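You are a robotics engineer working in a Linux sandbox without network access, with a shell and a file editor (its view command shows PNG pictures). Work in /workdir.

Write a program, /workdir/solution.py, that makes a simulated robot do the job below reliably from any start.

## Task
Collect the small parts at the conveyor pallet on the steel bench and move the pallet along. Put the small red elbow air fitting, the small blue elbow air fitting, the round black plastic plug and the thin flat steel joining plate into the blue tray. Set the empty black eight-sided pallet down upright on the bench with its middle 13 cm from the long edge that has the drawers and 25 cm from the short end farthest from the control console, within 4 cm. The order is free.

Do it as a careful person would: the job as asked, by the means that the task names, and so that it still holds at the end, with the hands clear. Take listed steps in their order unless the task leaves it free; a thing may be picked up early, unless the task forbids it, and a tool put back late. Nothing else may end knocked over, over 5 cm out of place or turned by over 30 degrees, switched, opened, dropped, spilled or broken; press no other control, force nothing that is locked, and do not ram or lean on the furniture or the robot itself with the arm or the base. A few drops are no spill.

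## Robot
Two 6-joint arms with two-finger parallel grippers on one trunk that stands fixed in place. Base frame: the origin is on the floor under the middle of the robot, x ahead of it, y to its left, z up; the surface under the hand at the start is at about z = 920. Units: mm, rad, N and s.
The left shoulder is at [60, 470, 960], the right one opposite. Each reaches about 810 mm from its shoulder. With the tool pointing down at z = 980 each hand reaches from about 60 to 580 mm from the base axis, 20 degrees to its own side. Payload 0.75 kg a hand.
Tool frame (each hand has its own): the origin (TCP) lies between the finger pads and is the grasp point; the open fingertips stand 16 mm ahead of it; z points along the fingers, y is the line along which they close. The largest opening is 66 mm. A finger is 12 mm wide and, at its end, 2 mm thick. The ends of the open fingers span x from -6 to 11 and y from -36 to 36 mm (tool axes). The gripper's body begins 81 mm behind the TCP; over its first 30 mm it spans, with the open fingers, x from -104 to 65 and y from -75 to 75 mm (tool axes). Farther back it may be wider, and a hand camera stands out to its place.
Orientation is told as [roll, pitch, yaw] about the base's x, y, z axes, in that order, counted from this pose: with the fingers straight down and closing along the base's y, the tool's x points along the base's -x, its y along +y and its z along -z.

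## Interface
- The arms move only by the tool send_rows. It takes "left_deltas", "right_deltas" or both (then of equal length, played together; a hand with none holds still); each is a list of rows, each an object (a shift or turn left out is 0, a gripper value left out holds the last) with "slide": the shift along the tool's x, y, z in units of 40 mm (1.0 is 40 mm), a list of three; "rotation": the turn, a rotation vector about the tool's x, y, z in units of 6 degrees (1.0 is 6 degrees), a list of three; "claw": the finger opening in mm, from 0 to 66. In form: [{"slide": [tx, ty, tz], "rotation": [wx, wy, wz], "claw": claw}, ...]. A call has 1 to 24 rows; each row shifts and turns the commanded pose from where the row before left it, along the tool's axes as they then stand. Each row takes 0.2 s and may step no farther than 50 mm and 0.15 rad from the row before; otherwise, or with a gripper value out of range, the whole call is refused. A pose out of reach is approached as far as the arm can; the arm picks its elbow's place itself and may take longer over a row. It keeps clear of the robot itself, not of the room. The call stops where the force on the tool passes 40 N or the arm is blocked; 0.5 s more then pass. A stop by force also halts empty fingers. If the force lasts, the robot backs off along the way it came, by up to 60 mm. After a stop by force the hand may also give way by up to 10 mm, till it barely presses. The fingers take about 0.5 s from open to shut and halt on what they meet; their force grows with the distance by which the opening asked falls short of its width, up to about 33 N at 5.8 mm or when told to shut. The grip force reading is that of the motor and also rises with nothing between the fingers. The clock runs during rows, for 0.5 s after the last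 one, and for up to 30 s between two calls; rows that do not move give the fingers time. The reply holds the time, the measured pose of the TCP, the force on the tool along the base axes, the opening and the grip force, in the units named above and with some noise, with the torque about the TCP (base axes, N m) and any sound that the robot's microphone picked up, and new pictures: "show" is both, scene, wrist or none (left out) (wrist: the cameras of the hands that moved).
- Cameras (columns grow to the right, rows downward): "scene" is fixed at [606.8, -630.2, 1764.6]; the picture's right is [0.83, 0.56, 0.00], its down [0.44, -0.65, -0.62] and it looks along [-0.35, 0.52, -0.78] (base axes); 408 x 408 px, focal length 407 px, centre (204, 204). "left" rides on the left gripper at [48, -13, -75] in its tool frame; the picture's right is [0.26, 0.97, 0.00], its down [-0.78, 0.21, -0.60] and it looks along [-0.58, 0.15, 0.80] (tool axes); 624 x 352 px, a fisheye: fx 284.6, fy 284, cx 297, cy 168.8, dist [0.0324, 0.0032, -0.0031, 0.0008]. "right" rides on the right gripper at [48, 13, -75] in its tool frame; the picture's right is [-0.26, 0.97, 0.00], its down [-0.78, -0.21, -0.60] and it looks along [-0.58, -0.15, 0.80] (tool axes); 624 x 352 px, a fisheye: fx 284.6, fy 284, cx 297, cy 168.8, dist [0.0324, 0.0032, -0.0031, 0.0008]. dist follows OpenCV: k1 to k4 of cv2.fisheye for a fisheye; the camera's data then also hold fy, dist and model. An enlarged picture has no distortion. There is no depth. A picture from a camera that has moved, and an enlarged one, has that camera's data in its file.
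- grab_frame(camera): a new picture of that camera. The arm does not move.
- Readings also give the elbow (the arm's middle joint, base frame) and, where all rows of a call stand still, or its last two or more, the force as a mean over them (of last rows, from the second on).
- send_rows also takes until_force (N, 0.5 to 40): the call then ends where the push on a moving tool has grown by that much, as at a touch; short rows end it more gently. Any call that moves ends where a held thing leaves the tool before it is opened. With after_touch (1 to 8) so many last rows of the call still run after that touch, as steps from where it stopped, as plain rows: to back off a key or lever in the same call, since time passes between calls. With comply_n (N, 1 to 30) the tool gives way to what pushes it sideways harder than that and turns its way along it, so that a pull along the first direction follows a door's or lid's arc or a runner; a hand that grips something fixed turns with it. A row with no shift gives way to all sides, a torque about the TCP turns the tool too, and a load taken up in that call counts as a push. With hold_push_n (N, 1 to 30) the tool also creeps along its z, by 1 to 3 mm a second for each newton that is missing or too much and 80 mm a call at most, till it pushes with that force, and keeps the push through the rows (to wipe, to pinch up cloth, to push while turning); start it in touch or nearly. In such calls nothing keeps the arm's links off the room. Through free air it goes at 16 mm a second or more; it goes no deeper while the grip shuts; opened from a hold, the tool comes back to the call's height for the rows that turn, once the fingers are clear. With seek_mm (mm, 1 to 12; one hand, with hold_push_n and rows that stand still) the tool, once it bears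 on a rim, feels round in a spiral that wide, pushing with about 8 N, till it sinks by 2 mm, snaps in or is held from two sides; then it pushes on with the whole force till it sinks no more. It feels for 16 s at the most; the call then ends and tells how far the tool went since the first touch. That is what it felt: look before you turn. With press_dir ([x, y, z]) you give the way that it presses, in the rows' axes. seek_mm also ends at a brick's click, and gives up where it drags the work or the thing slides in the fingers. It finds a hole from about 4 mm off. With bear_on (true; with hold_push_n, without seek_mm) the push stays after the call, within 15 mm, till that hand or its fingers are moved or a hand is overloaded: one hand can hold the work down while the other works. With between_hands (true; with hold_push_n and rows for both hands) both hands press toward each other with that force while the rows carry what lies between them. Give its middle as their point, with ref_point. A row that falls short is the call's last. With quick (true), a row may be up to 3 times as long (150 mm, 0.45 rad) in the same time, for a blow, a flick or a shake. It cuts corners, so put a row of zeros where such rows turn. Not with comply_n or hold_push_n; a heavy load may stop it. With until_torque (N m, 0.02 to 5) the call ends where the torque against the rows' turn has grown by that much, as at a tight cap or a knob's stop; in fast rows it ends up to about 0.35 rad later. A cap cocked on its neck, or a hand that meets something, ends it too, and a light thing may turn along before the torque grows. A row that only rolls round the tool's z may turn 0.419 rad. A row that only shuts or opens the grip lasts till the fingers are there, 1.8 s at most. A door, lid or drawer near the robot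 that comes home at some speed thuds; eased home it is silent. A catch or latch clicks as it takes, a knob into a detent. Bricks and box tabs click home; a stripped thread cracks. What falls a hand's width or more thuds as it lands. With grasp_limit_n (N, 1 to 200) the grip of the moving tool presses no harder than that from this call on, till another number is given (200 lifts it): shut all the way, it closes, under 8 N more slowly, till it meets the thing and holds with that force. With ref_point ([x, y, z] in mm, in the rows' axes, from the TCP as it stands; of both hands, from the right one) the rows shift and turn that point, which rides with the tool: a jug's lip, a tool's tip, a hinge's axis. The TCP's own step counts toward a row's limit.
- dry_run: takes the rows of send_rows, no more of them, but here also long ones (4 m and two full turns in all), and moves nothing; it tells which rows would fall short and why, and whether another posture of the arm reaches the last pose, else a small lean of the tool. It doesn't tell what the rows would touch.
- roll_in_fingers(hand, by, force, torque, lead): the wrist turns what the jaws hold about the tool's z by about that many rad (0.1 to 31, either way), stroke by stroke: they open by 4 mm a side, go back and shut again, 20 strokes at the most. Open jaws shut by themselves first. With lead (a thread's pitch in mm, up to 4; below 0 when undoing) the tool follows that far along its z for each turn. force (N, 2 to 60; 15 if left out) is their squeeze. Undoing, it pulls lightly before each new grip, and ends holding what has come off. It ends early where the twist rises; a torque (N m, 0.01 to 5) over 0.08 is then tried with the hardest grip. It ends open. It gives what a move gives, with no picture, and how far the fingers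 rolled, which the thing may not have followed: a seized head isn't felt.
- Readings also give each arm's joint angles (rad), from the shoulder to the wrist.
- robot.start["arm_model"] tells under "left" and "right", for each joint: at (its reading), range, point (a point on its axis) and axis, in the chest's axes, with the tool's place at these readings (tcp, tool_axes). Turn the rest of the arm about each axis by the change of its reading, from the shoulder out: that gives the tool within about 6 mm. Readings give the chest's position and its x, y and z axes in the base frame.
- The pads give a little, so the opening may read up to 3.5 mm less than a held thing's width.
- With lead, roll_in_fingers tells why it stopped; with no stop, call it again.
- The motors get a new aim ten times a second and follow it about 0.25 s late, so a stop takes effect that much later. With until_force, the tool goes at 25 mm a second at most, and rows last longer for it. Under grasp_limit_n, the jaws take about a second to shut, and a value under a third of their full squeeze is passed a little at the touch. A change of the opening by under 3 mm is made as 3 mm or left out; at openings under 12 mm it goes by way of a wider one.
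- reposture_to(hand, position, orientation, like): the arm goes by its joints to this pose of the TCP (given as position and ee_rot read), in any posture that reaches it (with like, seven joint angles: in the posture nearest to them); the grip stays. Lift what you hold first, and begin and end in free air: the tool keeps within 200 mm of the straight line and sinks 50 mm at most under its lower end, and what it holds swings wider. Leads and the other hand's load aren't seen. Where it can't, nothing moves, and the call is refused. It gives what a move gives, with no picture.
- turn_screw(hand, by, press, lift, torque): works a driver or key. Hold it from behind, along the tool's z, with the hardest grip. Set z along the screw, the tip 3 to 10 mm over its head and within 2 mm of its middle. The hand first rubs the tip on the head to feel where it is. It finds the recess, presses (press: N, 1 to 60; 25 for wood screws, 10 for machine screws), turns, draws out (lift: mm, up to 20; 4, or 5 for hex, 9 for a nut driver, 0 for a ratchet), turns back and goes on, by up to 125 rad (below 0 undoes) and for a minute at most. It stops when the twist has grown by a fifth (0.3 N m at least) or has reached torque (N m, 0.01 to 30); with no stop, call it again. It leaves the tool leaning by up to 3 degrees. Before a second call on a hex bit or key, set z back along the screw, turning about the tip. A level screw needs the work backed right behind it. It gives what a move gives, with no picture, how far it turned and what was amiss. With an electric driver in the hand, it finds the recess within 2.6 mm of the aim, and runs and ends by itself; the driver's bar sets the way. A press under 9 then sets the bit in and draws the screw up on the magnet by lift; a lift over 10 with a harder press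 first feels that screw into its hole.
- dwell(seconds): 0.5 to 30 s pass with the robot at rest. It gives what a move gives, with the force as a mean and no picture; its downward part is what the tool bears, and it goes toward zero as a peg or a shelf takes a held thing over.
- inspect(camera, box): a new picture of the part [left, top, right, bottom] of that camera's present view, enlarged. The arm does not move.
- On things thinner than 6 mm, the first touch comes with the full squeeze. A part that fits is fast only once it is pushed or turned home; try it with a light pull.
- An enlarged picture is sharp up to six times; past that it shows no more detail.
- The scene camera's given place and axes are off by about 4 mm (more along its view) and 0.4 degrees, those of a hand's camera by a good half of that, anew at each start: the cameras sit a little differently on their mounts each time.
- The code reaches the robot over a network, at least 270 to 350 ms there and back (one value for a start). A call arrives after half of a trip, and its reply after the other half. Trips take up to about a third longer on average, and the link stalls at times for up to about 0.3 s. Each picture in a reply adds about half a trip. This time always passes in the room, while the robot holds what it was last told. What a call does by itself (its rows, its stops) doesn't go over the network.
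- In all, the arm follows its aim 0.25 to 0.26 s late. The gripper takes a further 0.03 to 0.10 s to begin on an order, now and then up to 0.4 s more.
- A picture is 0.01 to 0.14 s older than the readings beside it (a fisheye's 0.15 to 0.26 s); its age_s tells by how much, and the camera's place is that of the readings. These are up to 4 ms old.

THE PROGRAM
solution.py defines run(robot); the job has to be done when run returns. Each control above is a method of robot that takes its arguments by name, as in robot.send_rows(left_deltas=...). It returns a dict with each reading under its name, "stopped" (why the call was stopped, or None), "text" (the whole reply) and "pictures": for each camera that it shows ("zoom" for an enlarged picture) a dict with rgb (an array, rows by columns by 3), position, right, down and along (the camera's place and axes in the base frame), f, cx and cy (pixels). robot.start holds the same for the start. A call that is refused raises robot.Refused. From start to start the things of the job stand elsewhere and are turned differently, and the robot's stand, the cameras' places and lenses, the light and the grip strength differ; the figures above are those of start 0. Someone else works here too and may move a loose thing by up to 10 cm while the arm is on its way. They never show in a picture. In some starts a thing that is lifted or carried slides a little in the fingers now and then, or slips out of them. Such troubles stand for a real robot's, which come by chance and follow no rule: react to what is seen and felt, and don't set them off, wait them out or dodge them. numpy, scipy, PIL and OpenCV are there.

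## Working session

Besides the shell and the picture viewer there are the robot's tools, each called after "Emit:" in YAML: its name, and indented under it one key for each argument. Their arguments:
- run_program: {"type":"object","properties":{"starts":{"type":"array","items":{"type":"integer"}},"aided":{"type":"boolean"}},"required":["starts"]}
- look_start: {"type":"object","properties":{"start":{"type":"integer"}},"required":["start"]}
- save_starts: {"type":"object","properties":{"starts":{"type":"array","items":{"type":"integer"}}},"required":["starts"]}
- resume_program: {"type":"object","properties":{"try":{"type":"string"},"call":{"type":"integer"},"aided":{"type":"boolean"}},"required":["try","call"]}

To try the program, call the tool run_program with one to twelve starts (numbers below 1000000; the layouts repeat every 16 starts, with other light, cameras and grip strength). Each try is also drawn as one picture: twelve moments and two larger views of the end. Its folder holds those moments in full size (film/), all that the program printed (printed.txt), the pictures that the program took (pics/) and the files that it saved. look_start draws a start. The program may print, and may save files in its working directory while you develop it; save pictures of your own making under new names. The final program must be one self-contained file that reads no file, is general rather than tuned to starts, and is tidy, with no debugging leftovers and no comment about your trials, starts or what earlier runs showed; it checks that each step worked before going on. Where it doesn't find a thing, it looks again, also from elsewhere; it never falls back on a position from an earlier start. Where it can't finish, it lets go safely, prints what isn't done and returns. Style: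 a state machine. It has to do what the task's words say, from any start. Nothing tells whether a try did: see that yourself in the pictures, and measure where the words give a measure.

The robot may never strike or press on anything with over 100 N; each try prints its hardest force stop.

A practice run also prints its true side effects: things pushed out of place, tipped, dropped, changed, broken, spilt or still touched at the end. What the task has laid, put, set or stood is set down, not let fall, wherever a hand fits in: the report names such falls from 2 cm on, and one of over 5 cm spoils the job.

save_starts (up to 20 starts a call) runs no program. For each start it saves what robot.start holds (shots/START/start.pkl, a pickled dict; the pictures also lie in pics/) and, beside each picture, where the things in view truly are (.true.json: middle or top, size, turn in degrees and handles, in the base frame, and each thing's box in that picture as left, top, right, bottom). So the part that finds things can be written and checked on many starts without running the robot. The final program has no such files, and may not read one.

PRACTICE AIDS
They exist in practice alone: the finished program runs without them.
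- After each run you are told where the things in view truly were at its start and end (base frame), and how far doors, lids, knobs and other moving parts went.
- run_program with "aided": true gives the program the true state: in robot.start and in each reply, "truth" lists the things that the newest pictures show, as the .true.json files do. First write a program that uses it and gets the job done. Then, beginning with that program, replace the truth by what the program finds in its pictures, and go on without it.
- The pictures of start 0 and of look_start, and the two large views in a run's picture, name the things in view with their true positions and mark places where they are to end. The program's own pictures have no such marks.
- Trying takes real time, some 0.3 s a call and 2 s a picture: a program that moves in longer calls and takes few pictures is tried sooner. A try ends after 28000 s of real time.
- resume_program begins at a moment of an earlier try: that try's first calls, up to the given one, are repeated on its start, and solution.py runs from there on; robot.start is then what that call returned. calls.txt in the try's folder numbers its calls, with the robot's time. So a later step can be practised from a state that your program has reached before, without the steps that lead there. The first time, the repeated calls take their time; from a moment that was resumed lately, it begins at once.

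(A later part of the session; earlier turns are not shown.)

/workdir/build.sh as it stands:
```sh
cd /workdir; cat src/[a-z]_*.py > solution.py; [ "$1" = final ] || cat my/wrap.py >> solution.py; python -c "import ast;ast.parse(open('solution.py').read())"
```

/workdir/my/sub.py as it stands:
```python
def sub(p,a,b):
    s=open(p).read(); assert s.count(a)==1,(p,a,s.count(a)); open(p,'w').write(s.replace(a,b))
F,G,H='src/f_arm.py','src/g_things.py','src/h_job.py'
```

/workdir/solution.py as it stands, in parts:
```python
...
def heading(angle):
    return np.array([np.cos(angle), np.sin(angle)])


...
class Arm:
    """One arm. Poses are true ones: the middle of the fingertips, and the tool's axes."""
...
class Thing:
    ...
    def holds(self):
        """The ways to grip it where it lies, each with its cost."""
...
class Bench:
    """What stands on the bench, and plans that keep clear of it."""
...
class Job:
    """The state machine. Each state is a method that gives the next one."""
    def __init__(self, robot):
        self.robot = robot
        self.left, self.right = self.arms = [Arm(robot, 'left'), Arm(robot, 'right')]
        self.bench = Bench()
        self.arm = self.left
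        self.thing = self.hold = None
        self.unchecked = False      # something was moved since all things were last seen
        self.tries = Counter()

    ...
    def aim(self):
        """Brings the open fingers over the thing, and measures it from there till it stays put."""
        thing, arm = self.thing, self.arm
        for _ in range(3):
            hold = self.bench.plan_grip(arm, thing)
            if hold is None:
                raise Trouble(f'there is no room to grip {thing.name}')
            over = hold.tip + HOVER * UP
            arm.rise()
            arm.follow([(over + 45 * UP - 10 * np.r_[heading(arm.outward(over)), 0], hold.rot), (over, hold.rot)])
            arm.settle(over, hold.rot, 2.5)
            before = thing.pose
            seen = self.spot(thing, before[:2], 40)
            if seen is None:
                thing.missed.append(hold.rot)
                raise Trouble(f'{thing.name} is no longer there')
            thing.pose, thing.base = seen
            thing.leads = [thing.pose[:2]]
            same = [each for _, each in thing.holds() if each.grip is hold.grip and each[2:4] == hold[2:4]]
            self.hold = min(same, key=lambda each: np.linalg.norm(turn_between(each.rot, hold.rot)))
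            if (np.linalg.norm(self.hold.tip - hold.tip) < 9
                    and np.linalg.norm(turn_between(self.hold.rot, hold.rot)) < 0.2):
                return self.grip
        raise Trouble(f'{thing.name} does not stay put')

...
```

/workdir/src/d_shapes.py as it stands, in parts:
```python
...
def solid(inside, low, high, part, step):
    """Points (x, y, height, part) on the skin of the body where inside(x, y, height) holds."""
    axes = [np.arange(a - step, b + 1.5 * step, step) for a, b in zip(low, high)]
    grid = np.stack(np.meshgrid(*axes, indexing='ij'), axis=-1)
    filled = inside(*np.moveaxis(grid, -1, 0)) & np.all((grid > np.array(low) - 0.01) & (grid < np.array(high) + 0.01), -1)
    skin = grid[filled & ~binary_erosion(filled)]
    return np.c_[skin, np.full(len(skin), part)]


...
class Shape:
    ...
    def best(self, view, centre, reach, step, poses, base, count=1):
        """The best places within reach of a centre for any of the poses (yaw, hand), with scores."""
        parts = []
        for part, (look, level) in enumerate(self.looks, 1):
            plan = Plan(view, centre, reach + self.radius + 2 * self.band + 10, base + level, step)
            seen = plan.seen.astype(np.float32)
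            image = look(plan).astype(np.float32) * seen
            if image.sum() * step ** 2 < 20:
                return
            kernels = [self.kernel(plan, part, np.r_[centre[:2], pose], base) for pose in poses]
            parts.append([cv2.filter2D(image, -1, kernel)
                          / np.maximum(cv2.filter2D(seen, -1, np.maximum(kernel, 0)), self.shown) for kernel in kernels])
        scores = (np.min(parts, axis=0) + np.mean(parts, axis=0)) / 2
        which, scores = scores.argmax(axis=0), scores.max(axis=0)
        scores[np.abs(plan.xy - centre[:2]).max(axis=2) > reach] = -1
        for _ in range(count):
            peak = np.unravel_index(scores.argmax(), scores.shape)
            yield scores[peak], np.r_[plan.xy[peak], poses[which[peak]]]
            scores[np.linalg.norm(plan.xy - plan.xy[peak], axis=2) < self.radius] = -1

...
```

```bash
cd /workdir; python - <<'E'
import sys; sys.path.insert(0,'my')
from sub import *
D='src/d_shapes.py'
sub(D,"""    filled = inside(*np.moveaxis(grid, -1, 0)) & np.all((grid > np.array(low) - 0.01) & (grid < np.array(high) + 0.01), -1)
""","""    boxed = np.all((grid > np.array(low) - 0.01) & (grid < np.array(high) + 0.01), axis=-1)
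    filled = inside(*np.moveaxis(grid, -1, 0)) & boxed
""")
sub(D,"""            parts.append([cv2.filter2D(image, -1, kernel)
                          / np.maximum(cv2.filter2D(seen, -1, np.maximum(kernel, 0)), self.shown) for kernel in kernels])
""","""            parts.append([cv2.filter2D(image, -1, kernel)
                          / np.maximum(cv2.filter2D(seen, -1, np.maximum(kernel, 0)), self.shown)
                          for kernel in kernels])
""")
sub(H,"""        self.left, self.right = self.arms = [Arm(robot, 'left'), Arm(robot, 'right')]
        self.bench = Bench()
        self.arm = self.left
""","""        self.arms = [Arm(robot, 'left'), Arm(robot, 'right')]
        self.arm = self.left = self.arms[0]
        self.bench = Bench()
""")
sub(H,"""            same = [each for _, each in thing.holds() if each.grip is hold.grip and each[2:4] == hold[2:4]]
""","""            same = [each for _, each in thing.holds()
                    if each.grip is hold.grip and (each.lean, each.roll) == (hold.lean, hold.roll)]
""")
E
sh build.sh final; awk 'length>120{print FILENAME": "FNR": "length}' solution.py; python -m pyflakes solution.py 2>&1 | head; ls runs
```

```text
python3.13: No module named pyflakes
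002_start1
003_start0
004_start13
004_start3
005_start11
005_start13
005_start5
006_start17
006_start22
006_start24
006_start30
006_start36
006_start43
007_start0
008_start0
008_start1
008_start6
008_start8
009_start10
009_start11
009_start12
009_start13
009_start14
009_start15
009_start2
009_start3
009_start4
009_start5
009_start7
009_start9
010_start11
010_start12
010_start13
010_start15
010_start2
010_start4
010_start5
010_start7
011_start100
011_start117
011_start134
011_start151
011_start169
011_start188
011_start24
011_start30
011_start43
011_start49
011_start66
011_start83
012_start200
012_start209
012_start218
012_start227
012_start237
012_start246
012_start255
012_start272
012_start284
012_start302
```

```bash
cd /workdir; cat > my/perturb.py <<'E'


# ---- development: false beliefs about tray and pallet
_survey=Job.survey
def _bad_survey(self):
    r=_survey(self)
    rng=np.random.default_rng(int(abs(self.bench.tray[0]*1000))%100000)
    d=95*heading(rng.uniform(0,6.28)); self.bench.tray=self.bench.tray+np.r_[d,rng.uniform(-.15,.15)]
    e=95*heading(rng.uniform(0,6.28)); b=self.bench
    if b.pallet.pose is not None:
        b.pallet.pose=b.pallet.pose+np.r_[e,0.2,0]
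    for t in (b.pallet,b.rider): t.leads=[l+e for l in t.leads]
    print('perturbed tray',np.round(d),'pallet',np.round(e))
    return r
_bad_survey.__name__='survey'
Job.survey=_bad_survey
E
sh build.sh; cat my/perturb.py >> solution.py; python -c "import ast;ast.parse(open('solution.py').read())"
```

```text
(no output)
```

Emit:
run_program:
  starts: [400,401,402,403,404,405]
  aided: true

```text
start 400: the program ran to its end; ended at 645 s after 415 calls; force stops 0; side effects: none; picture: runs/013_start400/film.png
truly, at the start (base frame, mm): air fitting middle [370.0, 102.0, 991.0], turned -154.0 degrees; hub tray middle [455.0, -140.0, 931.0], turned -180.0 degrees; air fitting middle [552.0, -365.0, 927.0], turned 151.0 degrees; plastic plug middle [330.0, -458.0, 923.0], turned -82.0 degrees; joining plate middle [449.0, -415.0, 921.0], turned -120.0 degrees; conveyor pallet middle [370.0, 99.0, 952.0], turned -154.0 degrees; bench front strip top [425.0, -500.0, 920.0], turned -180.0 degrees; fittings drawer middle [448.0, -280.0, 783.0], slid to 0.0 (shut 0.0, open 320.0); sponge middle [620.0, -525.0, 936.0]
truly, at the end (base frame, mm): air fitting middle [353.0, -61.0, 931.0], turned -155.0 degrees; hub tray middle [455.0, -140.0, 931.0], turned 180.0 degrees; air fitting middle [370.0, -119.0, 931.0], turned 139.0 degrees; plastic plug middle [431.0, -178.0, 927.0], turned -44.0 degrees; joining plate middle [348.0, -197.0, 925.0], turned -47.0 degrees; conveyor pallet middle [436.0, 249.0, 952.0], turned -154.0 degrees; bench front strip top [425.0, -500.0, 920.0], turned -180.0 degrees; start button middle [596.0, -622.0, 1001.0], slid to -0.0 (shut 0.0, open 4.0); reset button middle [596.0, -807.0, 1001.0], slid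 to -0.0 (shut 0.0, open 4.0)
truly, parts that move: fittings drawer slides from 0 (shut) to 320 (open) mm: 0 at the start, 0 to 0 on the way, 0 at the end; stop button slides from 0 (shut) to 4 (open) mm: -0 at the start, -0 to -0 on the way, -0 at the end; jog button slides from 0 (shut) to 4 (open) mm: -0 at the start, -0 to -0 on the way, -0 at the end; reset button slides from 0 (shut) to 4 (open) mm: -0 at the start, -0 to -0 on the way, -0 at the end; start button slides from 0 (shut) to 4 (open) mm: -0 at the start, -0 to -0 on the way, -0 at the end; speed switch turns from 0 (shut) to 90 (open) degrees: 0 at the start, 0 to 0 on the way, 0 at the end; mode switch turns from 0 (shut) to 90 (open) degrees: 0 at the start, 0 to 0 on the way, 0 at the end; tools drawer slides from 0 (shut) to 320 (open) mm: 0 at the start, 0 to 0 on the way, 0 at the end
perturbed tray [ 85. -43.] pallet [-68.  66.]
All parts are in the tray and the pallet is in place.
calls 415 t 645 cpu 87

start 401: the program ran to its end; ended at 695 s after 429 calls; force stops 0; side effects: hub tray was pushed out of place; picture: runs/013_start401/film.png
truly, at the start (base frame, mm): air fitting middle [436.0, 132.0, 991.0], turned 174.0 degrees; hub tray middle [486.0, -155.0, 931.0], turned 175.0 degrees; air fitting middle [453.0, -395.0, 927.0], turned -74.0 degrees; plastic plug middle [401.0, -399.0, 923.0], turned -178.0 degrees; joining plate middle [487.0, -306.0, 921.0], turned -82.0 degrees; conveyor pallet middle [434.0, 130.0, 952.0], turned 174.0 degrees; bench front strip top [475.0, -500.0, 920.0], turned 180.0 degrees; fittings drawer middle [498.0, -280.0, 783.0], slid to 0.0 (shut 0.0, open 320.0)
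truly, at the end (base frame, mm): air fitting middle [373.0, -9.0, 931.0], turned -146.0 degrees; hub tray middle [476.0, -100.0, 931.0], turned 167.0 degrees; air fitting middle [328.0, -127.0, 940.0], turned -68.0 degrees; plastic plug middle [399.0, -119.0, 927.0], turned -160.0 degrees; joining plate middle [461.0, -156.0, 925.0], turned -68.0 degrees; conveyor pallet middle [478.0, 247.0, 952.0], turned 174.0 degrees; bench front strip top [475.0, -500.0, 920.0], turned 180.0 degrees
truly, parts that move: fittings drawer slides from 0 (shut) to 320 (open) mm: 0 at the start, 0 to 0 on the way, 0 at the end; start button slides from 0 (shut) to 4 (open) mm: -0 at the start, -0 to -0 on the way, -0 at the end; stop button slides from 0 (shut) to 4 (open) mm: -0 at the start, -0 to -0 on the way, -0 at the end; speed switch turns from 0 (shut) to 90 (open) degrees: 0 at the start, 0 to 0 on the way, 0 at the end; mode switch turns from 0 (shut) to 90 (open) degrees: 0 at the start, 0 to 0 on the way, 0 at the end; tools drawer slides from 0 (shut) to 320 (open) mm: 0 at the start, 0 to 0 on the way, 0 at the end; jog button slides from 0 (shut) to 4 (open) mm: -0 at the start, -0 to -0 on the way, -0 at the end
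perturbed tray [-65. -69.] pallet [-65. -69.]
All parts are in the tray and the pallet is in place.
calls 429 t 695 cpu 107

start 402: the program ran to its end; ended at 658 s after 422 calls; force stops 0; side effects: none; picture: runs/013_start402/film.png
truly, at the start (base frame, mm): air fitting middle [359.0, 162.0, 991.0], turned -17.0 degrees; hub tray middle [405.0, -90.0, 931.0], turned -180.0 degrees; air fitting middle [398.0, -309.0, 927.0], turned -50.0 degrees; plastic plug middle [271.0, -246.0, 923.0], turned -45.0 degrees; joining plate middle [307.0, -335.0, 921.0], turned -88.0 degrees; conveyor pallet middle [361.0, 164.0, 952.0], turned -17.0 degrees; bench front strip top [375.0, -450.0, 920.0], turned -180.0 degrees; fittings drawer middle [398.0, -230.0, 783.0], slid to 0.0 (shut 0.0, open 320.0); tools drawer middle [398.0, 250.0, 783.0], slid to 0.0 (shut 0.0, open 320.0); sponge middle [570.0, -475.0, 936.0]
truly, at the end (base frame, mm): air fitting middle [371.0, -41.0, 931.0], turned 26.0 degrees; hub tray middle [405.0, -90.0, 931.0], turned -180.0 degrees; air fitting middle [299.0, -54.0, 931.0], turned -28.0 degrees; plastic plug middle [339.0, -128.0, 927.0], turned -19.0 degrees; joining plate middle [426.0, -146.0, 925.0], turned -49.0 degrees; conveyor pallet middle [383.0, 298.0, 952.0], turned -18.0 degrees; bench front strip top [375.0, -450.0, 920.0], turned -180.0 degrees; reset button middle [546.0, -757.0, 1001.0], slid to -0.0 (shut 0.0, open 4.0); push button middle [546.0, -818.0, 1001.0], slid to -0.0 (shut 0.0, open 4.0); mode switch middle [617.0, -656.0, 1005.0], turned to 0.0 degrees (shut 0.0, open 90.0); speed switch middle [617.0, -579.0, 1005.0], turned to 0.0 degrees (shut 0.0, open 90.0); sponge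 middle [570.0, -475.0, 936.0]
truly, parts that move: fittings drawer slides from 0 (shut) to 320 (open) mm: 0 at the start, 0 to 0 on the way, 0 at the end; tools drawer slides from 0 (shut) to 320 (open) mm: 0 at the start, 0 to 0 on the way, 0 at the end; stop button slides from 0 (shut) to 4 (open) mm: -0 at the start, -0 to -0 on the way, -0 at the end; start button slides from 0 (shut) to 4 (open) mm: -0 at the start, -0 to -0 on the way, -0 at the end; mode switch turns from 0 (shut) to 90 (open) degrees: 0 at the start, 0 to 0 on the way, 0 at the end; gate switch turns from 0 (shut) to 90 (open) degrees: 0 at the start, 0 to 0 on the way, 0 at the end; speed switch turns from 0 (shut) to 90 (open) degrees: 0 at the start, 0 to 0 on the way, 0 at the end; jog button slides from 0 (shut) to 4 (open) mm: -0 at the start, -0 to -0 on the way, -0 at the end
perturbed tray [ 31. -90.] pallet [-95.  -7.]
aim: the plastic plug is no longer there
All parts are in the tray and the pallet is in place.
calls 422 t 658 cpu 102

start 403: the program ran to its end; ended at 640 s after 408 calls; force stops 0; side effects: none; picture: runs/013_start403/film.png
truly, at the start (base frame, mm): air fitting middle [427.0, 101.0, 991.0], turned -20.0 degrees; hub tray middle [455.0, -140.0, 931.0], turned 180.0 degrees; air fitting middle [471.0, -385.0, 927.0], turned 141.0 degrees; plastic plug middle [397.0, -426.0, 923.0], turned 58.0 degrees; joining plate middle [328.0, -398.0, 921.0], turned 0.0 degrees; conveyor pallet middle [429.0, 103.0, 952.0], turned -20.0 degrees; bench front strip top [425.0, -500.0, 920.0], turned 180.0 degrees; fittings drawer middle [448.0, -280.0, 783.0], slid to 0.0 (shut 0.0, open 320.0)
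truly, at the end (base frame, mm): air fitting middle [430.0, -85.0, 931.0], turned -57.0 degrees; hub tray middle [455.0, -140.0, 931.0], turned 180.0 degrees; air fitting middle [476.0, -196.0, 931.0], turned 124.0 degrees; plastic plug middle [398.0, -172.0, 927.0], turned 87.0 degrees; joining plate middle [349.0, -100.0, 925.0], turned -38.0 degrees; conveyor pallet middle [432.0, 247.0, 952.0], turned -20.0 degrees; bench front strip top [425.0, -500.0, 920.0], turned 180.0 degrees; start button middle [596.0, -622.0, 1001.0], slid to -0.0 (shut 0.0, open 4.0); reset button middle [596.0, -807.0, 1001.0], slid to -0.0 (shut 0.0, open 4.0)
truly, parts that move: fittings drawer slides from 0 (shut) to 320 (open) mm: 0 at the start, 0 to 0 on the way, 0 at the end; stop button slides from 0 (shut) to 4 (open) mm: -0 at the start, -0 to -0 on the way, -0 at the end; jog button slides from 0 (shut) to 4 (open) mm: -0 at the start, -0 to -0 on the way, -0 at the end; reset button slides from 0 (shut) to 4 (open) mm: -0 at the start, -0 to -0 on the way, -0 at the end; start button slides from 0 (shut) to 4 (open) mm: -0 at the start, -0 to -0 on the way, -0 at the end; speed switch turns from 0 (shut) to 90 (open) degrees: 0 at the start, 0 to 0 on the way, 0 at the end; mode switch turns from 0 (shut) to 90 (open) degrees: 0 at the start, 0 to 0 on the way, 0 at the end; tools drawer slides from 0 (shut) to 320 (open) mm: 0 at the start, 0 to 0 on the way, 0 at the end
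perturbed tray [ -8. -95.] pallet [ 85. -43.]
All parts are in the tray and the pallet is in place.
calls 408 t 640 cpu 93

start 404: the program ran to its end; ended at 709 s after 454 calls; force stops 0; side effects: none; picture: runs/013_start404/film.png
truly, at the start (base frame, mm): air fitting middle [378.0, 132.0, 991.0], turned -151.0 degrees; hub tray middle [405.0, -140.0, 931.0], turned 180.0 degrees; air fitting middle [378.0, -431.0, 927.0], turned 148.0 degrees; plastic plug middle [276.0, -361.0, 923.0], turned 102.0 degrees; joining plate middle [415.0, -364.0, 921.0], turned -91.0 degrees; conveyor pallet middle [378.0, 129.0, 952.0], turned -151.0 degrees; bench front strip top [375.0, -500.0, 920.0], turned 180.0 degrees; fittings drawer middle [398.0, -280.0, 783.0], slid to 0.0 (shut 0.0, open 320.0); sponge middle [570.0, -525.0, 936.0]; start button middle [546.0, -622.0, 1001.0], slid to -0.0 (shut 0.0, open 4.0)
truly, at the end (base frame, mm): air fitting middle [418.0, -75.0, 931.0], turned -142.0 degrees; hub tray middle [404.0, -139.0, 931.0], turned -180.0 degrees; air fitting middle [338.0, -100.0, 931.0], turned 144.0 degrees; plastic plug middle [316.0, -182.0, 927.0], turned 129.0 degrees; joining plate middle [404.0, -178.0, 925.0], turned -49.0 degrees; conveyor pallet middle [384.0, 248.0, 952.0], turned -151.0 degrees; bench front strip top [375.0, -500.0, 920.0], turned 180.0 degrees; reset button middle [546.0, -807.0, 1001.0], slid to -0.0 (shut 0.0, open 4.0); speed switch middle [616.0, -630.0, 1005.0], turned to 0.0 degrees (shut 0.0, open 90.0); push button middle [546.0, -868.0, 1001.0], slid to -0.0 (shut 0.0, open 4.0); sponge middle [570.0, -525.0, 936.0]
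truly, parts that move: fittings drawer slides from 0 (shut) to 320 (open) mm: 0 at the start, 0 to 0 on the way, 0 at the end; start button slides from 0 (shut) to 4 (open) mm: -0 at the start, -0 to -0 on the way, -0 at the end; stop button slides from 0 (shut) to 4 (open) mm: -0 at the start, -0 to -0 on the way, -0 at the end; jog button slides from 0 (shut) to 4 (open) mm: -0 at the start, -0 to -0 on the way, -0 at the end; speed switch turns from 0 (shut) to 90 (open) degrees: 0 at the start, 0 to 0 on the way, 0 at the end; mode switch turns from 0 (shut) to 90 (open) degrees: 0 at the start, 0 to 0 on the way, 0 at the end; tools drawer slides from 0 (shut) to 320 (open) mm: 0 at the start, 0 to 0 on the way, 0 at the end; reset button slides from 0 (shut) to 4 (open) mm: -0 at the start, -0 to -0 on the way, -0 at the end
perturbed tray [-42. -85.] pallet [-94. -13.]
carry: it slipped out of the fingers
All parts are in the tray and the pallet is in place.
calls 454 t 708 cpu 100

start 405: the program ran to its end; ended at 685 s after 428 calls; force stops 0; side effects: none; picture: runs/013_start405/film.png
truly, at the start (base frame, mm): air fitting middle [411.0, 142.0, 991.0], turned -23.0 degrees; hub tray middle [405.0, -90.0, 931.0], turned -180.0 degrees; air fitting middle [366.0, -245.0, 927.0], turned -82.0 degrees; plastic plug middle [339.0, -366.0, 923.0], turned 73.0 degrees; joining plate middle [368.0, -316.0, 921.0], turned -134.0 degrees; conveyor pallet middle [413.0, 144.0, 952.0], turned -23.0 degrees; bench front strip top [375.0, -450.0, 920.0], turned -180.0 degrees; fittings drawer middle [398.0, -230.0, 783.0], slid to 0.0 (shut 0.0, open 320.0); tools drawer middle [398.0, 250.0, 783.0], slid to 0.0 (shut 0.0, open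 320.0); sponge middle [570.0, -475.0, 936.0]
truly, at the end (base frame, mm): air fitting middle [298.0, -29.0, 931.0], turned 31.0 degrees; hub tray middle [405.0, -89.0, 931.0], turned 180.0 degrees; air fitting middle [464.0, -134.0, 931.0], turned -50.0 degrees; plastic plug middle [384.0, -125.0, 927.0], turned 95.0 degrees; joining plate middle [298.0, -147.0, 925.0], turned -36.0 degrees; conveyor pallet middle [379.0, 300.0, 952.0], turned -24.0 degrees; bench front strip top [375.0, -450.0, 920.0], turned -180.0 degrees; stop button middle [546.0, -633.0, 1001.0], slid to -0.0 (shut 0.0, open 4.0); start button middle [546.0, -572.0, 1001.0], slid to -0.0 (shut 0.0, open 4.0); reset button middle [546.0, -757.0, 1001.0], slid to -0.0 (shut 0.0, open 4.0); push button middle [546.0, -818.0, 1001.0], slid to -0.0 (shut 0.0, open 4.0); mode switch middle [617.0, -656.0, 1005.0], turned to 0.0 degrees (shut 0.0, open 90.0); speed switch middle [617.0, -579.0, 1005.0], turned to 0.0 degrees (shut 0.0, open 90.0); gate switch middle [617.0, -733.0, 1005.0], turned to 0.0 degrees (shut 0.0, open 90.0); sponge middle [570.0, -475.0, 936.0]
truly, parts that move: fittings drawer slides from 0 (shut) to 320 (open) mm: 0 at the start, 0 to 0 on the way, 0 at the end; tools drawer slides from 0 (shut) to 320 (open) mm: 0 at the start, 0 to 0 on the way, 0 at the end; stop button slides from 0 (shut) to 4 (open) mm: -0 at the start, -0 to -0 on the way, -0 at the end; start button slides from 0 (shut) to 4 (open) mm: -0 at the start, -0 to -0 on the way, -0 at the end; mode switch turns from 0 (shut) to 90 (open) degrees: 0 at the start, 0 to 0 on the way, 0 at the end; gate switch turns from 0 (shut) to 90 (open) degrees: 0 at the start, 0 to 0 on the way, 0 at the end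; speed switch turns from 0 (shut) to 90 (open) degrees: 0 at the start, 0 to 0 on the way, 0 at the end; jog button slides from 0 (shut) to 4 (open) mm: -0 at the start, -0 to -0 on the way, -0 at the end
perturbed tray [ 90. -30.] pallet [ 87. -37.]
All parts are in the tray and the pallet is in place.
calls 428 t 684 cpu 92
```

```bash
cd /workdir; grep -v 'nudge' runs/013_start401/log.txt | cut -c1-200 | head -150
```

```text
[41 64s] fit [ 482.5 -148.2  176.1] [0.99, 0.96, 1.0, 1.0, 0.96, 0.87, 0.9, 1.0] [ 31.   14.4  -5.2 -33.  -12.1  51.   -5.    0.8   8.2   1.8  -3.5  -1.9  -1.9  -2.1  -1.    4.9]
[80 126s] fit [ 490.1 -155.2  175.4] [1.0, 0.67, 0.98, 1.0, 1.0, 1.0, 0.98, 1.0] [-12.3   7.4  -0.1  29.3 -21.4   5.9  -3.3   1.3   9.    2.1  -1.5  -2.4  -1.7  -1.1   0.3   3.8]
[90 144s] measure_goal [484.  246.9]
[102 148s] scan {'the plastic plug': [[391.0, -395.0], [330.0, -283.0]], 'the joining plate': [[477.0, -301.0], [645.0, -173.0], [373.0, -507.0]], 'the blue fitting': [[443.0, -391.0]], 'the red fitti
[106 192s] matches the pallet [0.47]
[106 192s] spot the pallet [440.1 128.6 173.7   1. ] base 0.0 err [ 6.1 -1.4]
[110 199s] matches the pallet [0.44]
[110 199s] spot the pallet [439.7 129.7 173.7   1. ] base 0.0 err [ 5.7 -0.3]
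[115 212s] matches the plastic plug [0.89]
[115 212s] spot the plastic plug [ 401.1 -392.9    0.     1. ] base 0.0 err [0.1 6.1]
[115 212s] search -> aim
[115 212s] choose [ 401.1 -392.9  918.5] yaw 0.23 lean 0.0 roll 0.0 w 23.3 strain 0.0
[116 215s] settle [ 1.3 -0.1  7. ] rot [ 0.8 -0.4 -0.1]
[119 218s] matches the plastic plug [0.83]
[119 218s] spot the plastic plug [ 400.2 -393.8    0.     1. ] base 0.0 err [-0.8  5.2]
[119 218s] aim -> grip
[120 220s] fingers 42 -> 42.0 at [ 402.6 -392.6  954.2]
[123 223s] settle [-0.1 -0.3  2.7] rot [0.1 0.  0.1]
[128 228s] lower [0.5 0.4 0.1] z -1.4 rot [-0.   0.1  0. ] f [2.0, -0.3, 6.9]
[129 230s] fingers 0 -> 22.6 at [ 400.4 -392.9  917.9]
[129 230s] grip -> carry
[129 230s] choose [ 402.7 -262.9  923. ] yaw 0.55 lean 0.0 roll 0.0 w 23.3 strain 0.0
[129 230s] plan_way [30, 38, 38, 38, 38, 30]
[135 239s] glide [-1.3 -2.3  0.1] w 22.6 z [29, 44, 45, 40, 39, 30]
[138 241s] track_tray [ 474.3 -144.5  177.5]
[138 241s] choose [ 410.  -181.1  926. ] yaw 0.69 lean 0.0 roll 0.0 w 23.3 strain 0.0
[138 241s] plan_way [41, 41, 41, 33]
[142 248s] glide [ 1.2 -2.8  0.1] w 22.6 z [45, 51, 42, 33]
[145 251s] track_tray [ 483.8 -147.1  176.3]
[145 251s] carry -> release
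[145 251s] settle [ 1. -2.  0.] rot [ 0.2 -0.1 -0.5]
[150 257s] lower [-0.3  1.8 -0.7] z 3.3 rot [0.1 0.1 0. ] f [1.9, 2.2, 6.1]
[154 261s] ease z 5.6
[155 262s] fingers 42 -> 41.7 at [ 407.6 -181.6  925.9]
[157 265s] fingers 66 -> 65.7 at [ 409.1 -180.6 1034.9]
[157 265s] release -> search
[160 268s] matches the plastic plug [0.81]
[160 268s] spot the plastic plug [ 410. -179.    0.    1.] base 0.0 err [-3.  7.]
[162 270s] track_tray [ 482.5 -148.3  175.3]
[162 270s] search -> choose
[167 277s] matches the joining plate [0.82]
[167 277s] spot the joining plate [ 482.8 -299.2   99.6    1. ] base 0.0 err [-4.2  6.8]
[167 277s] search -> aim
[167 277s] choose [ 482.8 -299.2  917. ] yaw 0.17 lean 0.0 roll 0.0 w 22.0 strain 0.0
[168 280s] settle [1.  1.5 6.1] rot [ 0.6 -0.4  0.4]
[171 282s] matches the joining plate [0.78]
[171 282s] spot the joining plate [ 484.3 -298.7   99.6    1. ] base 0.0 err [-2.7  7.3]
[171 282s] aim -> grip
[172 285s] fingers 40 -> 39.8 at [ 483.6 -298.4  953.2]
[172 285s] settle [-0.6  0.3  4.2] rot [ 0.4 -0.2 -0. ]
[178 291s] lower [ 0.4 -0.4  0.6] z -2.4 rot [ 0.1 -0.1  0. ] f [5.1, 1.7, 13.2]
[179 292s] fingers 0 -> 22.1 at [ 485.8 -301.8  917.8]
[179 292s] grip -> carry
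[179 292s] choose [ 477.5 -205.8  923. ] yaw 0.56 lean 0.0 roll 0.0 w 22.0 strain 0.0
[179 292s] plan_way [38, 38, 38, 38]
[185 301s] glide [ 0.  -2.1 -0.6] w 22.1 z [31, 36, 53, 44, 40, 37]
[188 302s] track_tray [ 474.4 -148.   175.3]
[188 302s] carry -> release
[188 302s] settle [ 0.2 -1.8  0. ] rot [ 0.2 -0.2 -0.5]
[193 308s] lower [0.2 0.2 0.4] z 1.4 rot [-0.1  0.1  0.2] f [13.3, 6.8, 12.9]
[197 313s] ease z 3.5
[198 314s] fingers 40 -> 40.0 at [ 475.1 -205.7  924.1]
[200 317s] fingers 66 -> 66.0 at [ 475.6 -205.6 1047.7]
[200 317s] release -> search
[204 321s] matches the joining plate [0.84, 0.73]
[204 321s] spot the joining plate [ 476.1 -205.1  122.     1. ] base 0.0 err [-2.9  6.9]
[206 324s] track_tray [ 479.7 -147.2  176.7]
[206 324s] search -> choose
[210 330s] matches the blue fitting [0.87]
[210 330s] spot the blue fitting [ 454.1 -389.4  286.     1. ] base 0.0 err [1.1 5.6]
[210 330s] search -> aim
[210 330s] choose [ 461.5 -387.8  922.5] yaw 0.28 lean 0.0 roll 0.0 w 26.0 strain 0.0
[211 333s] settle [1.3 0.5 6. ] rot [ 0.7 -0.2 -0.5]
[214 336s] matches the blue fitting [0.85]
[214 336s] spot the blue fitting [ 453.9 -389.6  286.     1. ] base 0.0 err [0.9 5.4]
[214 336s] aim -> grip
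[215 338s] fingers 44 -> 43.9 at [ 462.4 -387.4  958.1]
[218 342s] settle [0.1 0.6 2.1] rot [-0.1 -0.1  0.2]
[224 348s] lower [-0.1  0.4 -1.8] z 0.7 rot [0.1 0.  0.1] f [1.4, 0.3, 7.2]
[225 349s] fingers 0 -> 25.3 at [ 461.3 -388.   919.8]
[225 349s] grip -> carry
[225 349s] choose [381.7 -99.1 923. ] yaw 0.86 lean 0.0 roll 0.0 w 26.0 strain 0.0
[225 349s] plan_way [29, 29, 29, 29, 38, 38, 38, 30, 29, 29, 29, 29]
[239 368s] glide [ 1.8 -2.6  0.1] w 25.1 z [25, 29, 32, 32, 35, 43, 41, 41, 32, 31, 23, 27, 31, 29]
[242 370s] track_tray [468.5 -91.4 166.7]
[242 370s] choose [ 338.2 -118.   925.8] yaw 0.31 lean 0.0 roll 0.0 w 26.0 strain 0.0
[242 370s] plan_way [32, 32, 32, 34, 39]
[249 380s] glide [2.9 0.2 1. ] w 25.1 z [41, 26, 27, 31, 37, 37, 40]
[251 381s] track_tray [476.5 -91.3 168. ]
[251 381s] carry -> release
[252 383s] settle [ 1.3 -0.2  0.5] rot [-0.6  0.2 -0. ]
[260 391s] lower [1.9 0.4 7.4] z 11.2 rot [ 0.1 -0.3 -0.1] f [-4.9, -11.3, 12.5]
[267 399s] ease z 14.1
[268 400s] fingers 44 -> 44.2 at [ 333.2 -119.5  934.3]
[270 403s] fingers 66 -> 66.0 at [ 334.9 -118.3 1035.9]
[270 403s] release -> search
[273 406s] matches the blue fitting [0.8, 0.42]
[273 406s] spot the blue fitting [ 319.2 -104.6   42.     1. ] base 0.0 err [-8.8 23.4]
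[276 411s] track_tray [474.  -95.  166.9]
[276 411s] search -> choose
[281 425s] matches the pallet [0.47]
[281 425s] matches the red fitting [0.41]
[281 425s] spot the red fitting none at [374.9  60.2]
[285 437s] matches the pallet [0.2]
[285 437s] matches the red fitting []
[285 437s] spot the red fitting none at [320.5 143.3]
[289 446s] matches the pallet [0.46]
[289 446s] matches the red fitting [0.75]
[289 446s] spot the red fitting [439.2 132.  176.    1. ] base 64 err [3.2 0. ]
[293 462s] matches the pallet [0.47]
[293 462s] matches the red fitting [0.61]
[293 462s] spot the red fitting [439.5 132.3 176.    1. ] base 64 err [3.5 0.3]
[293 462s] search -> aim
[293 462s] choose [438.4 123.6 988.5] yaw -1.64 lean 0.45 roll 0.0 w 26.0 strain 0.1
[294 472s] settle [-0.6  0.8  4.1] rot [ 0.5 -0.6  0. ]
[297 475s] matches the pallet [0.42]
[297 475s] matches the red fitting [0.88]
[297 475s] spot the red fitting [440.3 133.1 176.    1. ] base 64 err [4.3 1.1]
[297 475s] aim -> grip
[298 482s] fingers 44 -> 43.9 at [ 438.   124.7 1020.6]
[304 488s] settle [ 0.1  0.1 -3.9] rot [0.2 0.3 0. ]
[309 493s] lower [-0.4 -0.7 -0.4] z 68.2 rot [-0.1 -0.3 -0. ] f [9.7, -7.6, 6.1]
[310 494s] fingers 0 -> 26.1 at [437.9 124.6 987.7]
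[310 494s] grip -> carry
[310 494s] choose [386.8 -22.2 926.5] yaw -0.98 lean 0.45 roll 0.0 w 26.0 strain 0.0
[310 494s] plan_way [83, 83, 82, 70, 49, 46, 40]
[319 506s] glide [-0.9  4.3  0.4] w 25.8 z [87, 88, 84, 74, 51, 39, 43, 42, 33]
[322 509s] track_tray [ 482.1 -101.1  166.7]
[322 509s] carry -> release
[323 511s] settle [ 0.2  1.6 -1.4] rot [ 0.8 -0.2 -0.1]
[333 522s] lower [0.6 0.3 3.6] z 8.1 rot [-0.1  0.2  0.1] f [-5.0, 10.6, 5.0]
[340 529s] ease z 9.4
[341 531s] fingers 44 -> 43.8 at [382.4 -16.2 929.4]
[343 535s] fingers 66 -> 65.8 at [ 383.   -14.2 1040. ]
[343 535s] release -> search
[350 552s] matches the pallet [0.15]
[350 552s] matches the red fitting [0.71]
[350 552s] spot the red fitting [367.1  -2.7 214.    1. ] base 0.0 err [-5.9  6.3]
[353 561s] track_tray [473.8 -93.1 168.8]
[353 561s] search -> choose
[359 577s] matches the pallet [0.47]
[359 577s] spot the pallet [441.  129.3 173.7   1. ] base 0.0 err [ 7.  -0.7]
[362 583s] matches the pallet [0.46]
[362 583s] spot the pallet [440.  129.3 173.7   1. ] base 0.0 err [ 6.  -0.7]
[362 583s] search -> aim
[362 583s] choose [440.3 129.  965.5] yaw -0.90 lean 0.1 roll 0.0 w 34.0 strain 0.2
[363 588s] settle [0.8 0.6 4.3] rot [ 0.4 -0.5 -0.1]
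[366 591s] matches the pallet [0.51]
[366 591s] spot the pallet [439.1 129.9 174.6   1. ] base 0.0 err [ 5.1 -0.1]
[366 591s] aim -> grip
```

View /workdir/runs/013_start401/film.png

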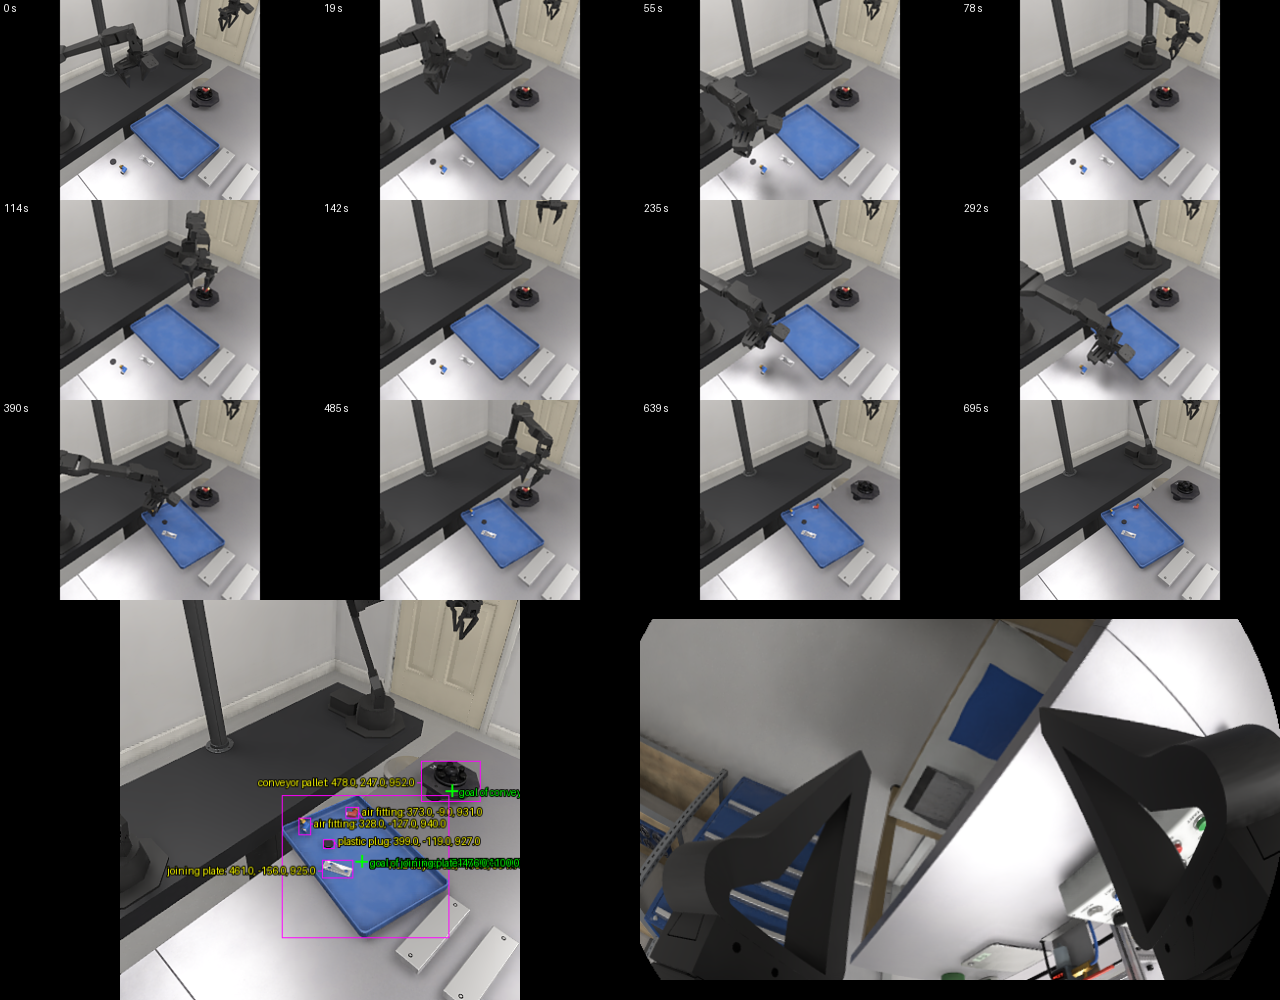

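```bash
cd /workdir; ls runs/013_start401 runs/013_start401/film; ls runs/013_start401/pics | sed -n 1,200p | tr '\n' ' '; sed -n 222,262p runs/013_start401/calls.txt | cut -c1-260; grep -n 'nudge' runs/013_start401/log.txt | awk -F'[][ ]' '$2>=218 && $2<=270' | cut -c1-160
```

```text
runs/013_start401:
calls.txt
film
film.png
log.txt
pics
printed.txt
solution.py
views.pkl

runs/013_start401/film:
00_0s.png
01_19s.png
02_55s.png
03_78s.png
04_114s.png
05_142s.png
06_235s.png
07_292s.png
08_390s.png
09_485s.png
10_639s.png
11_695s.png
000_left.json 000_left.png 000_right.json 000_right.png 000_scene.json 000_scene.png 004_scene.json 004_scene.png 006_zoom.json 006_zoom.png 009_zoom.json 009_zoom.png 011_zoom.json 011_zoom.png 016_right.json 016_right.png 021_right.json 021_right.png 026_right.json 026_right.png 031_right.json 031_right.png 036_right.json 036_right.png 041_right.json 041_right.png 046_right.json 046_right.png 051_right.json 051_right.png 058_zoom.json 058_zoom.png 061_zoom.json 061_zoom.png 066_left.json 066_left.png 071_left.json 071_left.png 076_left.json 076_left.png 081_left.json 081_left.png 086_left.json 086_left.png 091_left.json 091_left.png 096_left.json 096_left.png 100_left.json 100_left.png 108_left.json 108_left.png 113_left.json 113_left.png 115_scene.json 115_scene.png 116_zoom.json 116_zoom.png 117_zoom.json 117_zoom.png 118_zoom.json 118_zoom.png 119_zoom.json 119_zoom.png 120_zoom.json 120_zoom.png 121_zoom.json 121_zoom.png 122_zoom.json 122_zoom.png 123_zoom.json 123_zoom.png 124_zoom.json 124_zoom.png 125_zoom.json 125_zoom.png 130_zoom.json 130_zoom.png 135_zoom.json 135_zoom.png 141_zoom.json 141_zoom.png 145_zoom.json 145_zoom.png 166_right.json 166_right.png 174_right.json 174_right.png 190_zoom.json 190_zoom.png 192_right.json 192_right.png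 198_zoom.json 198_zoom.png 202_zoom.json 202_zoom.png 219_right.json 219_right.png 220_scene.json 220_scene.png 237_zoom.json 237_zoom.png 239_right.json 239_right.png 243_zoom.json 243_zoom.png 247_zoom.json 247_zoom.png 276_right.json 276_right.png 277_scene.json 277_scene.png 286_right.json 286_right.png 309_zoom.json 309_zoom.png 313_right.json 313_right.png 318_zoom.json 318_zoom.png 323_zoom.json 323_zoom.png 327_zoom.json 327_zoom.png 332_zoom.json 332_zoom.png 336_zoom.json 336_zoom.png 362_left.json 362_left.png 392_zoom.json 392_zoom.png 395_right.json 395_right.png 402_zoom.json 402_zoom.png 405_zoom.json 405_zoom.png 409_zoom.json 409_zoom.png 442_zoom.json 442_zoom.png 447_zoom.json 447_zoom.png 449_right.json 449_right.png 452_zoom.json 452_zoom.png 454_right.json 454_right.png 457_zoom.json 457_zoom.png 460_right.json 460_right.png 464_zoom.json 464_zoom.png 468_right.json 468_right.png 474_zoom.json 474_zoom.png 222 345.8 s send_rows
223 346.9 s send_rows
224 348.0 s send_rows
225 349.2 s send_rows
226 351.3 s send_rows
227 352.4 s send_rows
228 353.6 s send_rows
229 354.9 s send_rows
230 356.2 s send_rows
231 357.5 s send_rows
232 358.8 s send_rows
233 360.1 s send_rows
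234 361.6 s send_rows
235 363.0 s send_rows
236 364.4 s send_rows
237 365.5 s send_rows
238 367.0 s send_rows
239 368.4 s send_rows
240 369.7 s dwell
241 370.0 s grab_frame
242 370.6 s grab_frame
243 372.4 s send_rows
244 373.7 s send_rows
245 374.8 s send_rows
246 375.9 s send_rows
247 377.2 s send_rows
248 378.4 s send_rows
249 379.8 s send_rows
250 381.1 s dwell
251 381.5 s grab_frame
252 382.7 s send_rows
253 383.8 s send_rows
254 384.8 s send_rows
255 385.9 s send_rows
256 386.9 s send_rows
257 388.0 s send_rows
258 389.0 s send_rows
259 390.1 s send_rows
260 391.1 s send_rows
261 392.2 s send_rows
262 393.3 s send_rows
112:[218 342s] nudge    [-0.8 -0.4  0. ] -> [ 461.4 -387.4  956.6] f [6.0, 1.0, 4.4]
114:[219 343s] nudge    [ -0.1  -0.3 -10. ] -> [ 460.2 -387.7  949.8] f [3.0, 0.6, 6.5]
115:[220 344s] nudge    [  0.5  -0.1 -10. ] -> [ 461.1 -387.7  940.1] f [1.2, -0.4, 6.3]
116:[221 345s] nudge    [  0.1  -0.2 -10. ] -> [ 460.8 -387.6  930.2] f [2.4, 0.3, 6.6]
117:[222 346s] nudge    [ 0.2 -0.2 -4.6] -> [ 460.9 -387.9  926.1] f [3.2, 1.0, 6.4]
118:[223 347s] nudge    [ 0.2 -0.1 -2.5] -> [ 461.6 -387.6  923.3] f [2.0, 1.1, 7.0]
119:[224 348s] nudge    [-0.2 -0.2 -2.5] -> [ 461.2 -387.6  920.7] f [1.4, 0.3, 7.2]
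132:[252 383s] nudge    [-2.  0.  0.] -> [ 339.5 -118.3  960.9] f [14.5, 15.6, 3.2]
134:[253 384s] nudge    [ -0.7   0.1 -10. ] -> [ 338.9 -118.3  952.8] f [13.6, 15.6, 2.3]
135:[254 385s] nudge    [ -0.4   0.2 -10. ] -> [ 338.5 -118.4  947.4] f [12.0, 13.2, 6.9]
136:[255 386s] nudge    [ -0.1   0.2 -10. ] -> [ 339.6 -118.2  941.9] f [12.7, 12.1, 7.8]
137:[256 387s] nudge    [ -0.7   0.1 -10. ] -> [ 339.9 -118.   939.4] f [4.7, 2.3, 7.8]
138:[257 388s] nudge    [-0.8 -0.  -9.4] -> [ 339.8 -118.1  936.6] f [4.7, 3.1, 13.8]
139:[258 389s] nudge    [-0.8  0.1 -7.7] -> [ 340.1 -118.   932.5] f [3.3, -1.7, 16.9]
140:[259 390s] nudge    [-1.  -0.  -5.2] -> [ 340.2 -117.7  931.6] f [-4.7, -10.5, 14.9]
141:[260 391s] nudge    [0. 0. 2.] -> [ 340.1 -117.7  931.2] f [-4.9, -11.3, 12.5]
143:[261 392s] nudge    [0. 0. 3.] -> [ 339.9 -117.8  931.2] f [-4.2, -10.4, 9.2]
144:[262 393s] nudge    [0. 0. 3.] -> [ 339.6 -118.   931.2] f [-5.0, -10.5, 7.6]
145:[263 394s] nudge    [0. 0. 3.] -> [ 339.  -118.4  931.1] f [-4.9, -11.1, 4.7]
146:[264 395s] nudge    [0. 0. 3.] -> [ 337.8 -119.1  931.2] f [-6.6, -13.2, 1.1]
147:[265 396s] nudge    [0. 0. 3.] -> [ 336.5 -119.8  931.3] f [-8.2, -13.2, -2.6]
148:[266 398s] nudge    [0. 0. 3.] -> [ 335.6 -120.7  931.9] f [-9.4, -13.7, -3.1]
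149:[267 399s] nudge    [0. 0. 3.] -> [ 334.8 -119.6  934.1] f [-11.2, -14.2, -4.5]
```

```bash
cd /workdir; python - <<'E'
import cv2,numpy as np
d='runs/013_start401/pics/'
ims=[cv2.imread(d+n+'.png') for n in ('239_right','276_right','286_right','313_right')]
a=np.vstack([np.hstack(ims[:2]),np.hstack(ims[2:])])
cv2.imwrite('my/a.png',a)
z=[cv2.resize(cv2.imread(d+n+'.png'),(600,600)) for n in ('247_zoom','309_zoom')]
cv2.imwrite('my/b.png',np.hstack(z))
E
```

```text
(no output)
```

View /workdir/my/a.png

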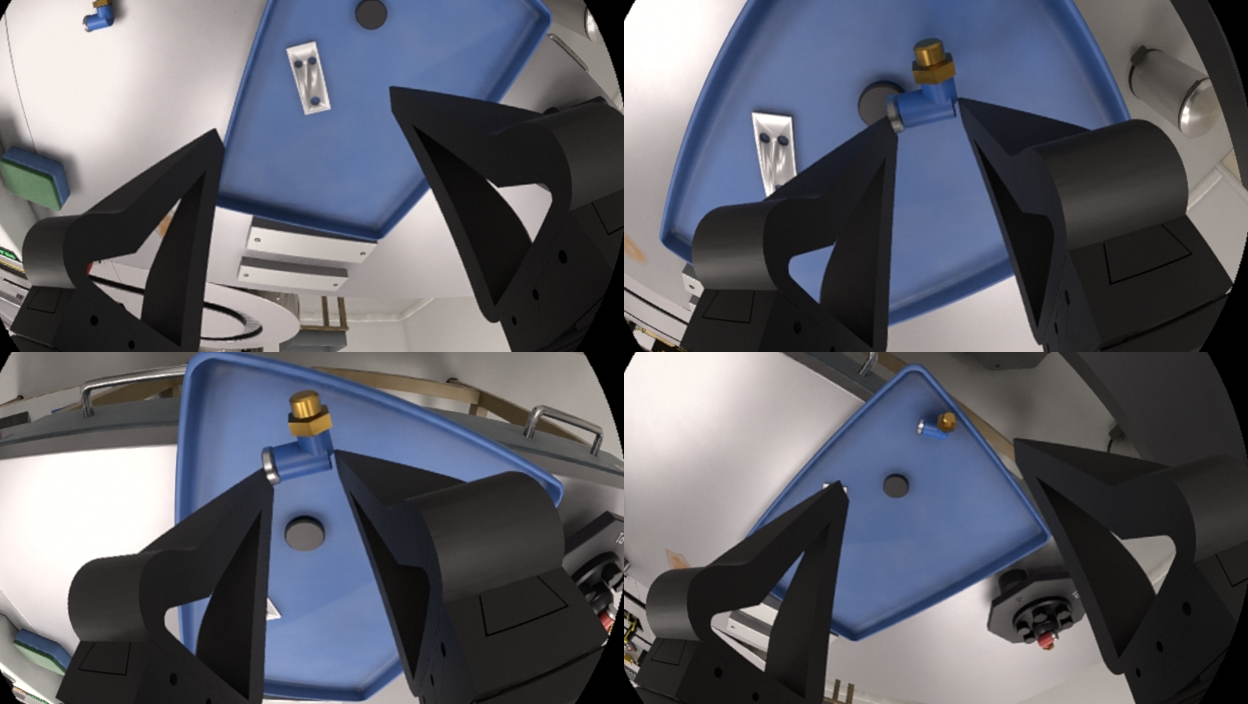

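View /workdir/my/b.png

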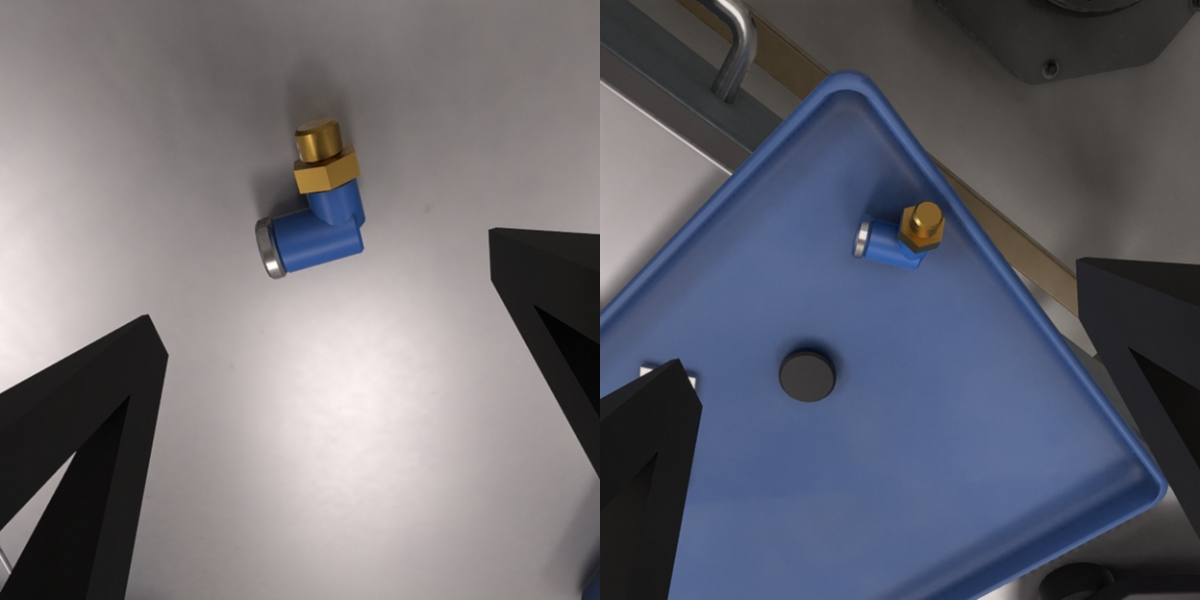

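```bash
cd /workdir; cat > solution.py <<'E'
def run(robot):
    s = robot.start
    print({k: s[k] for k in s if k.startswith('right_') and 'joint' not in k}, s.get('text','')[-300:])
    r = robot.grab_frame(camera='scene')
    for t in r.get('truth') or []:
        if t['name'] in ('hub tray',): print(t)
    robot.grab_frame(camera='right')
E
```

```text
(no output)
```

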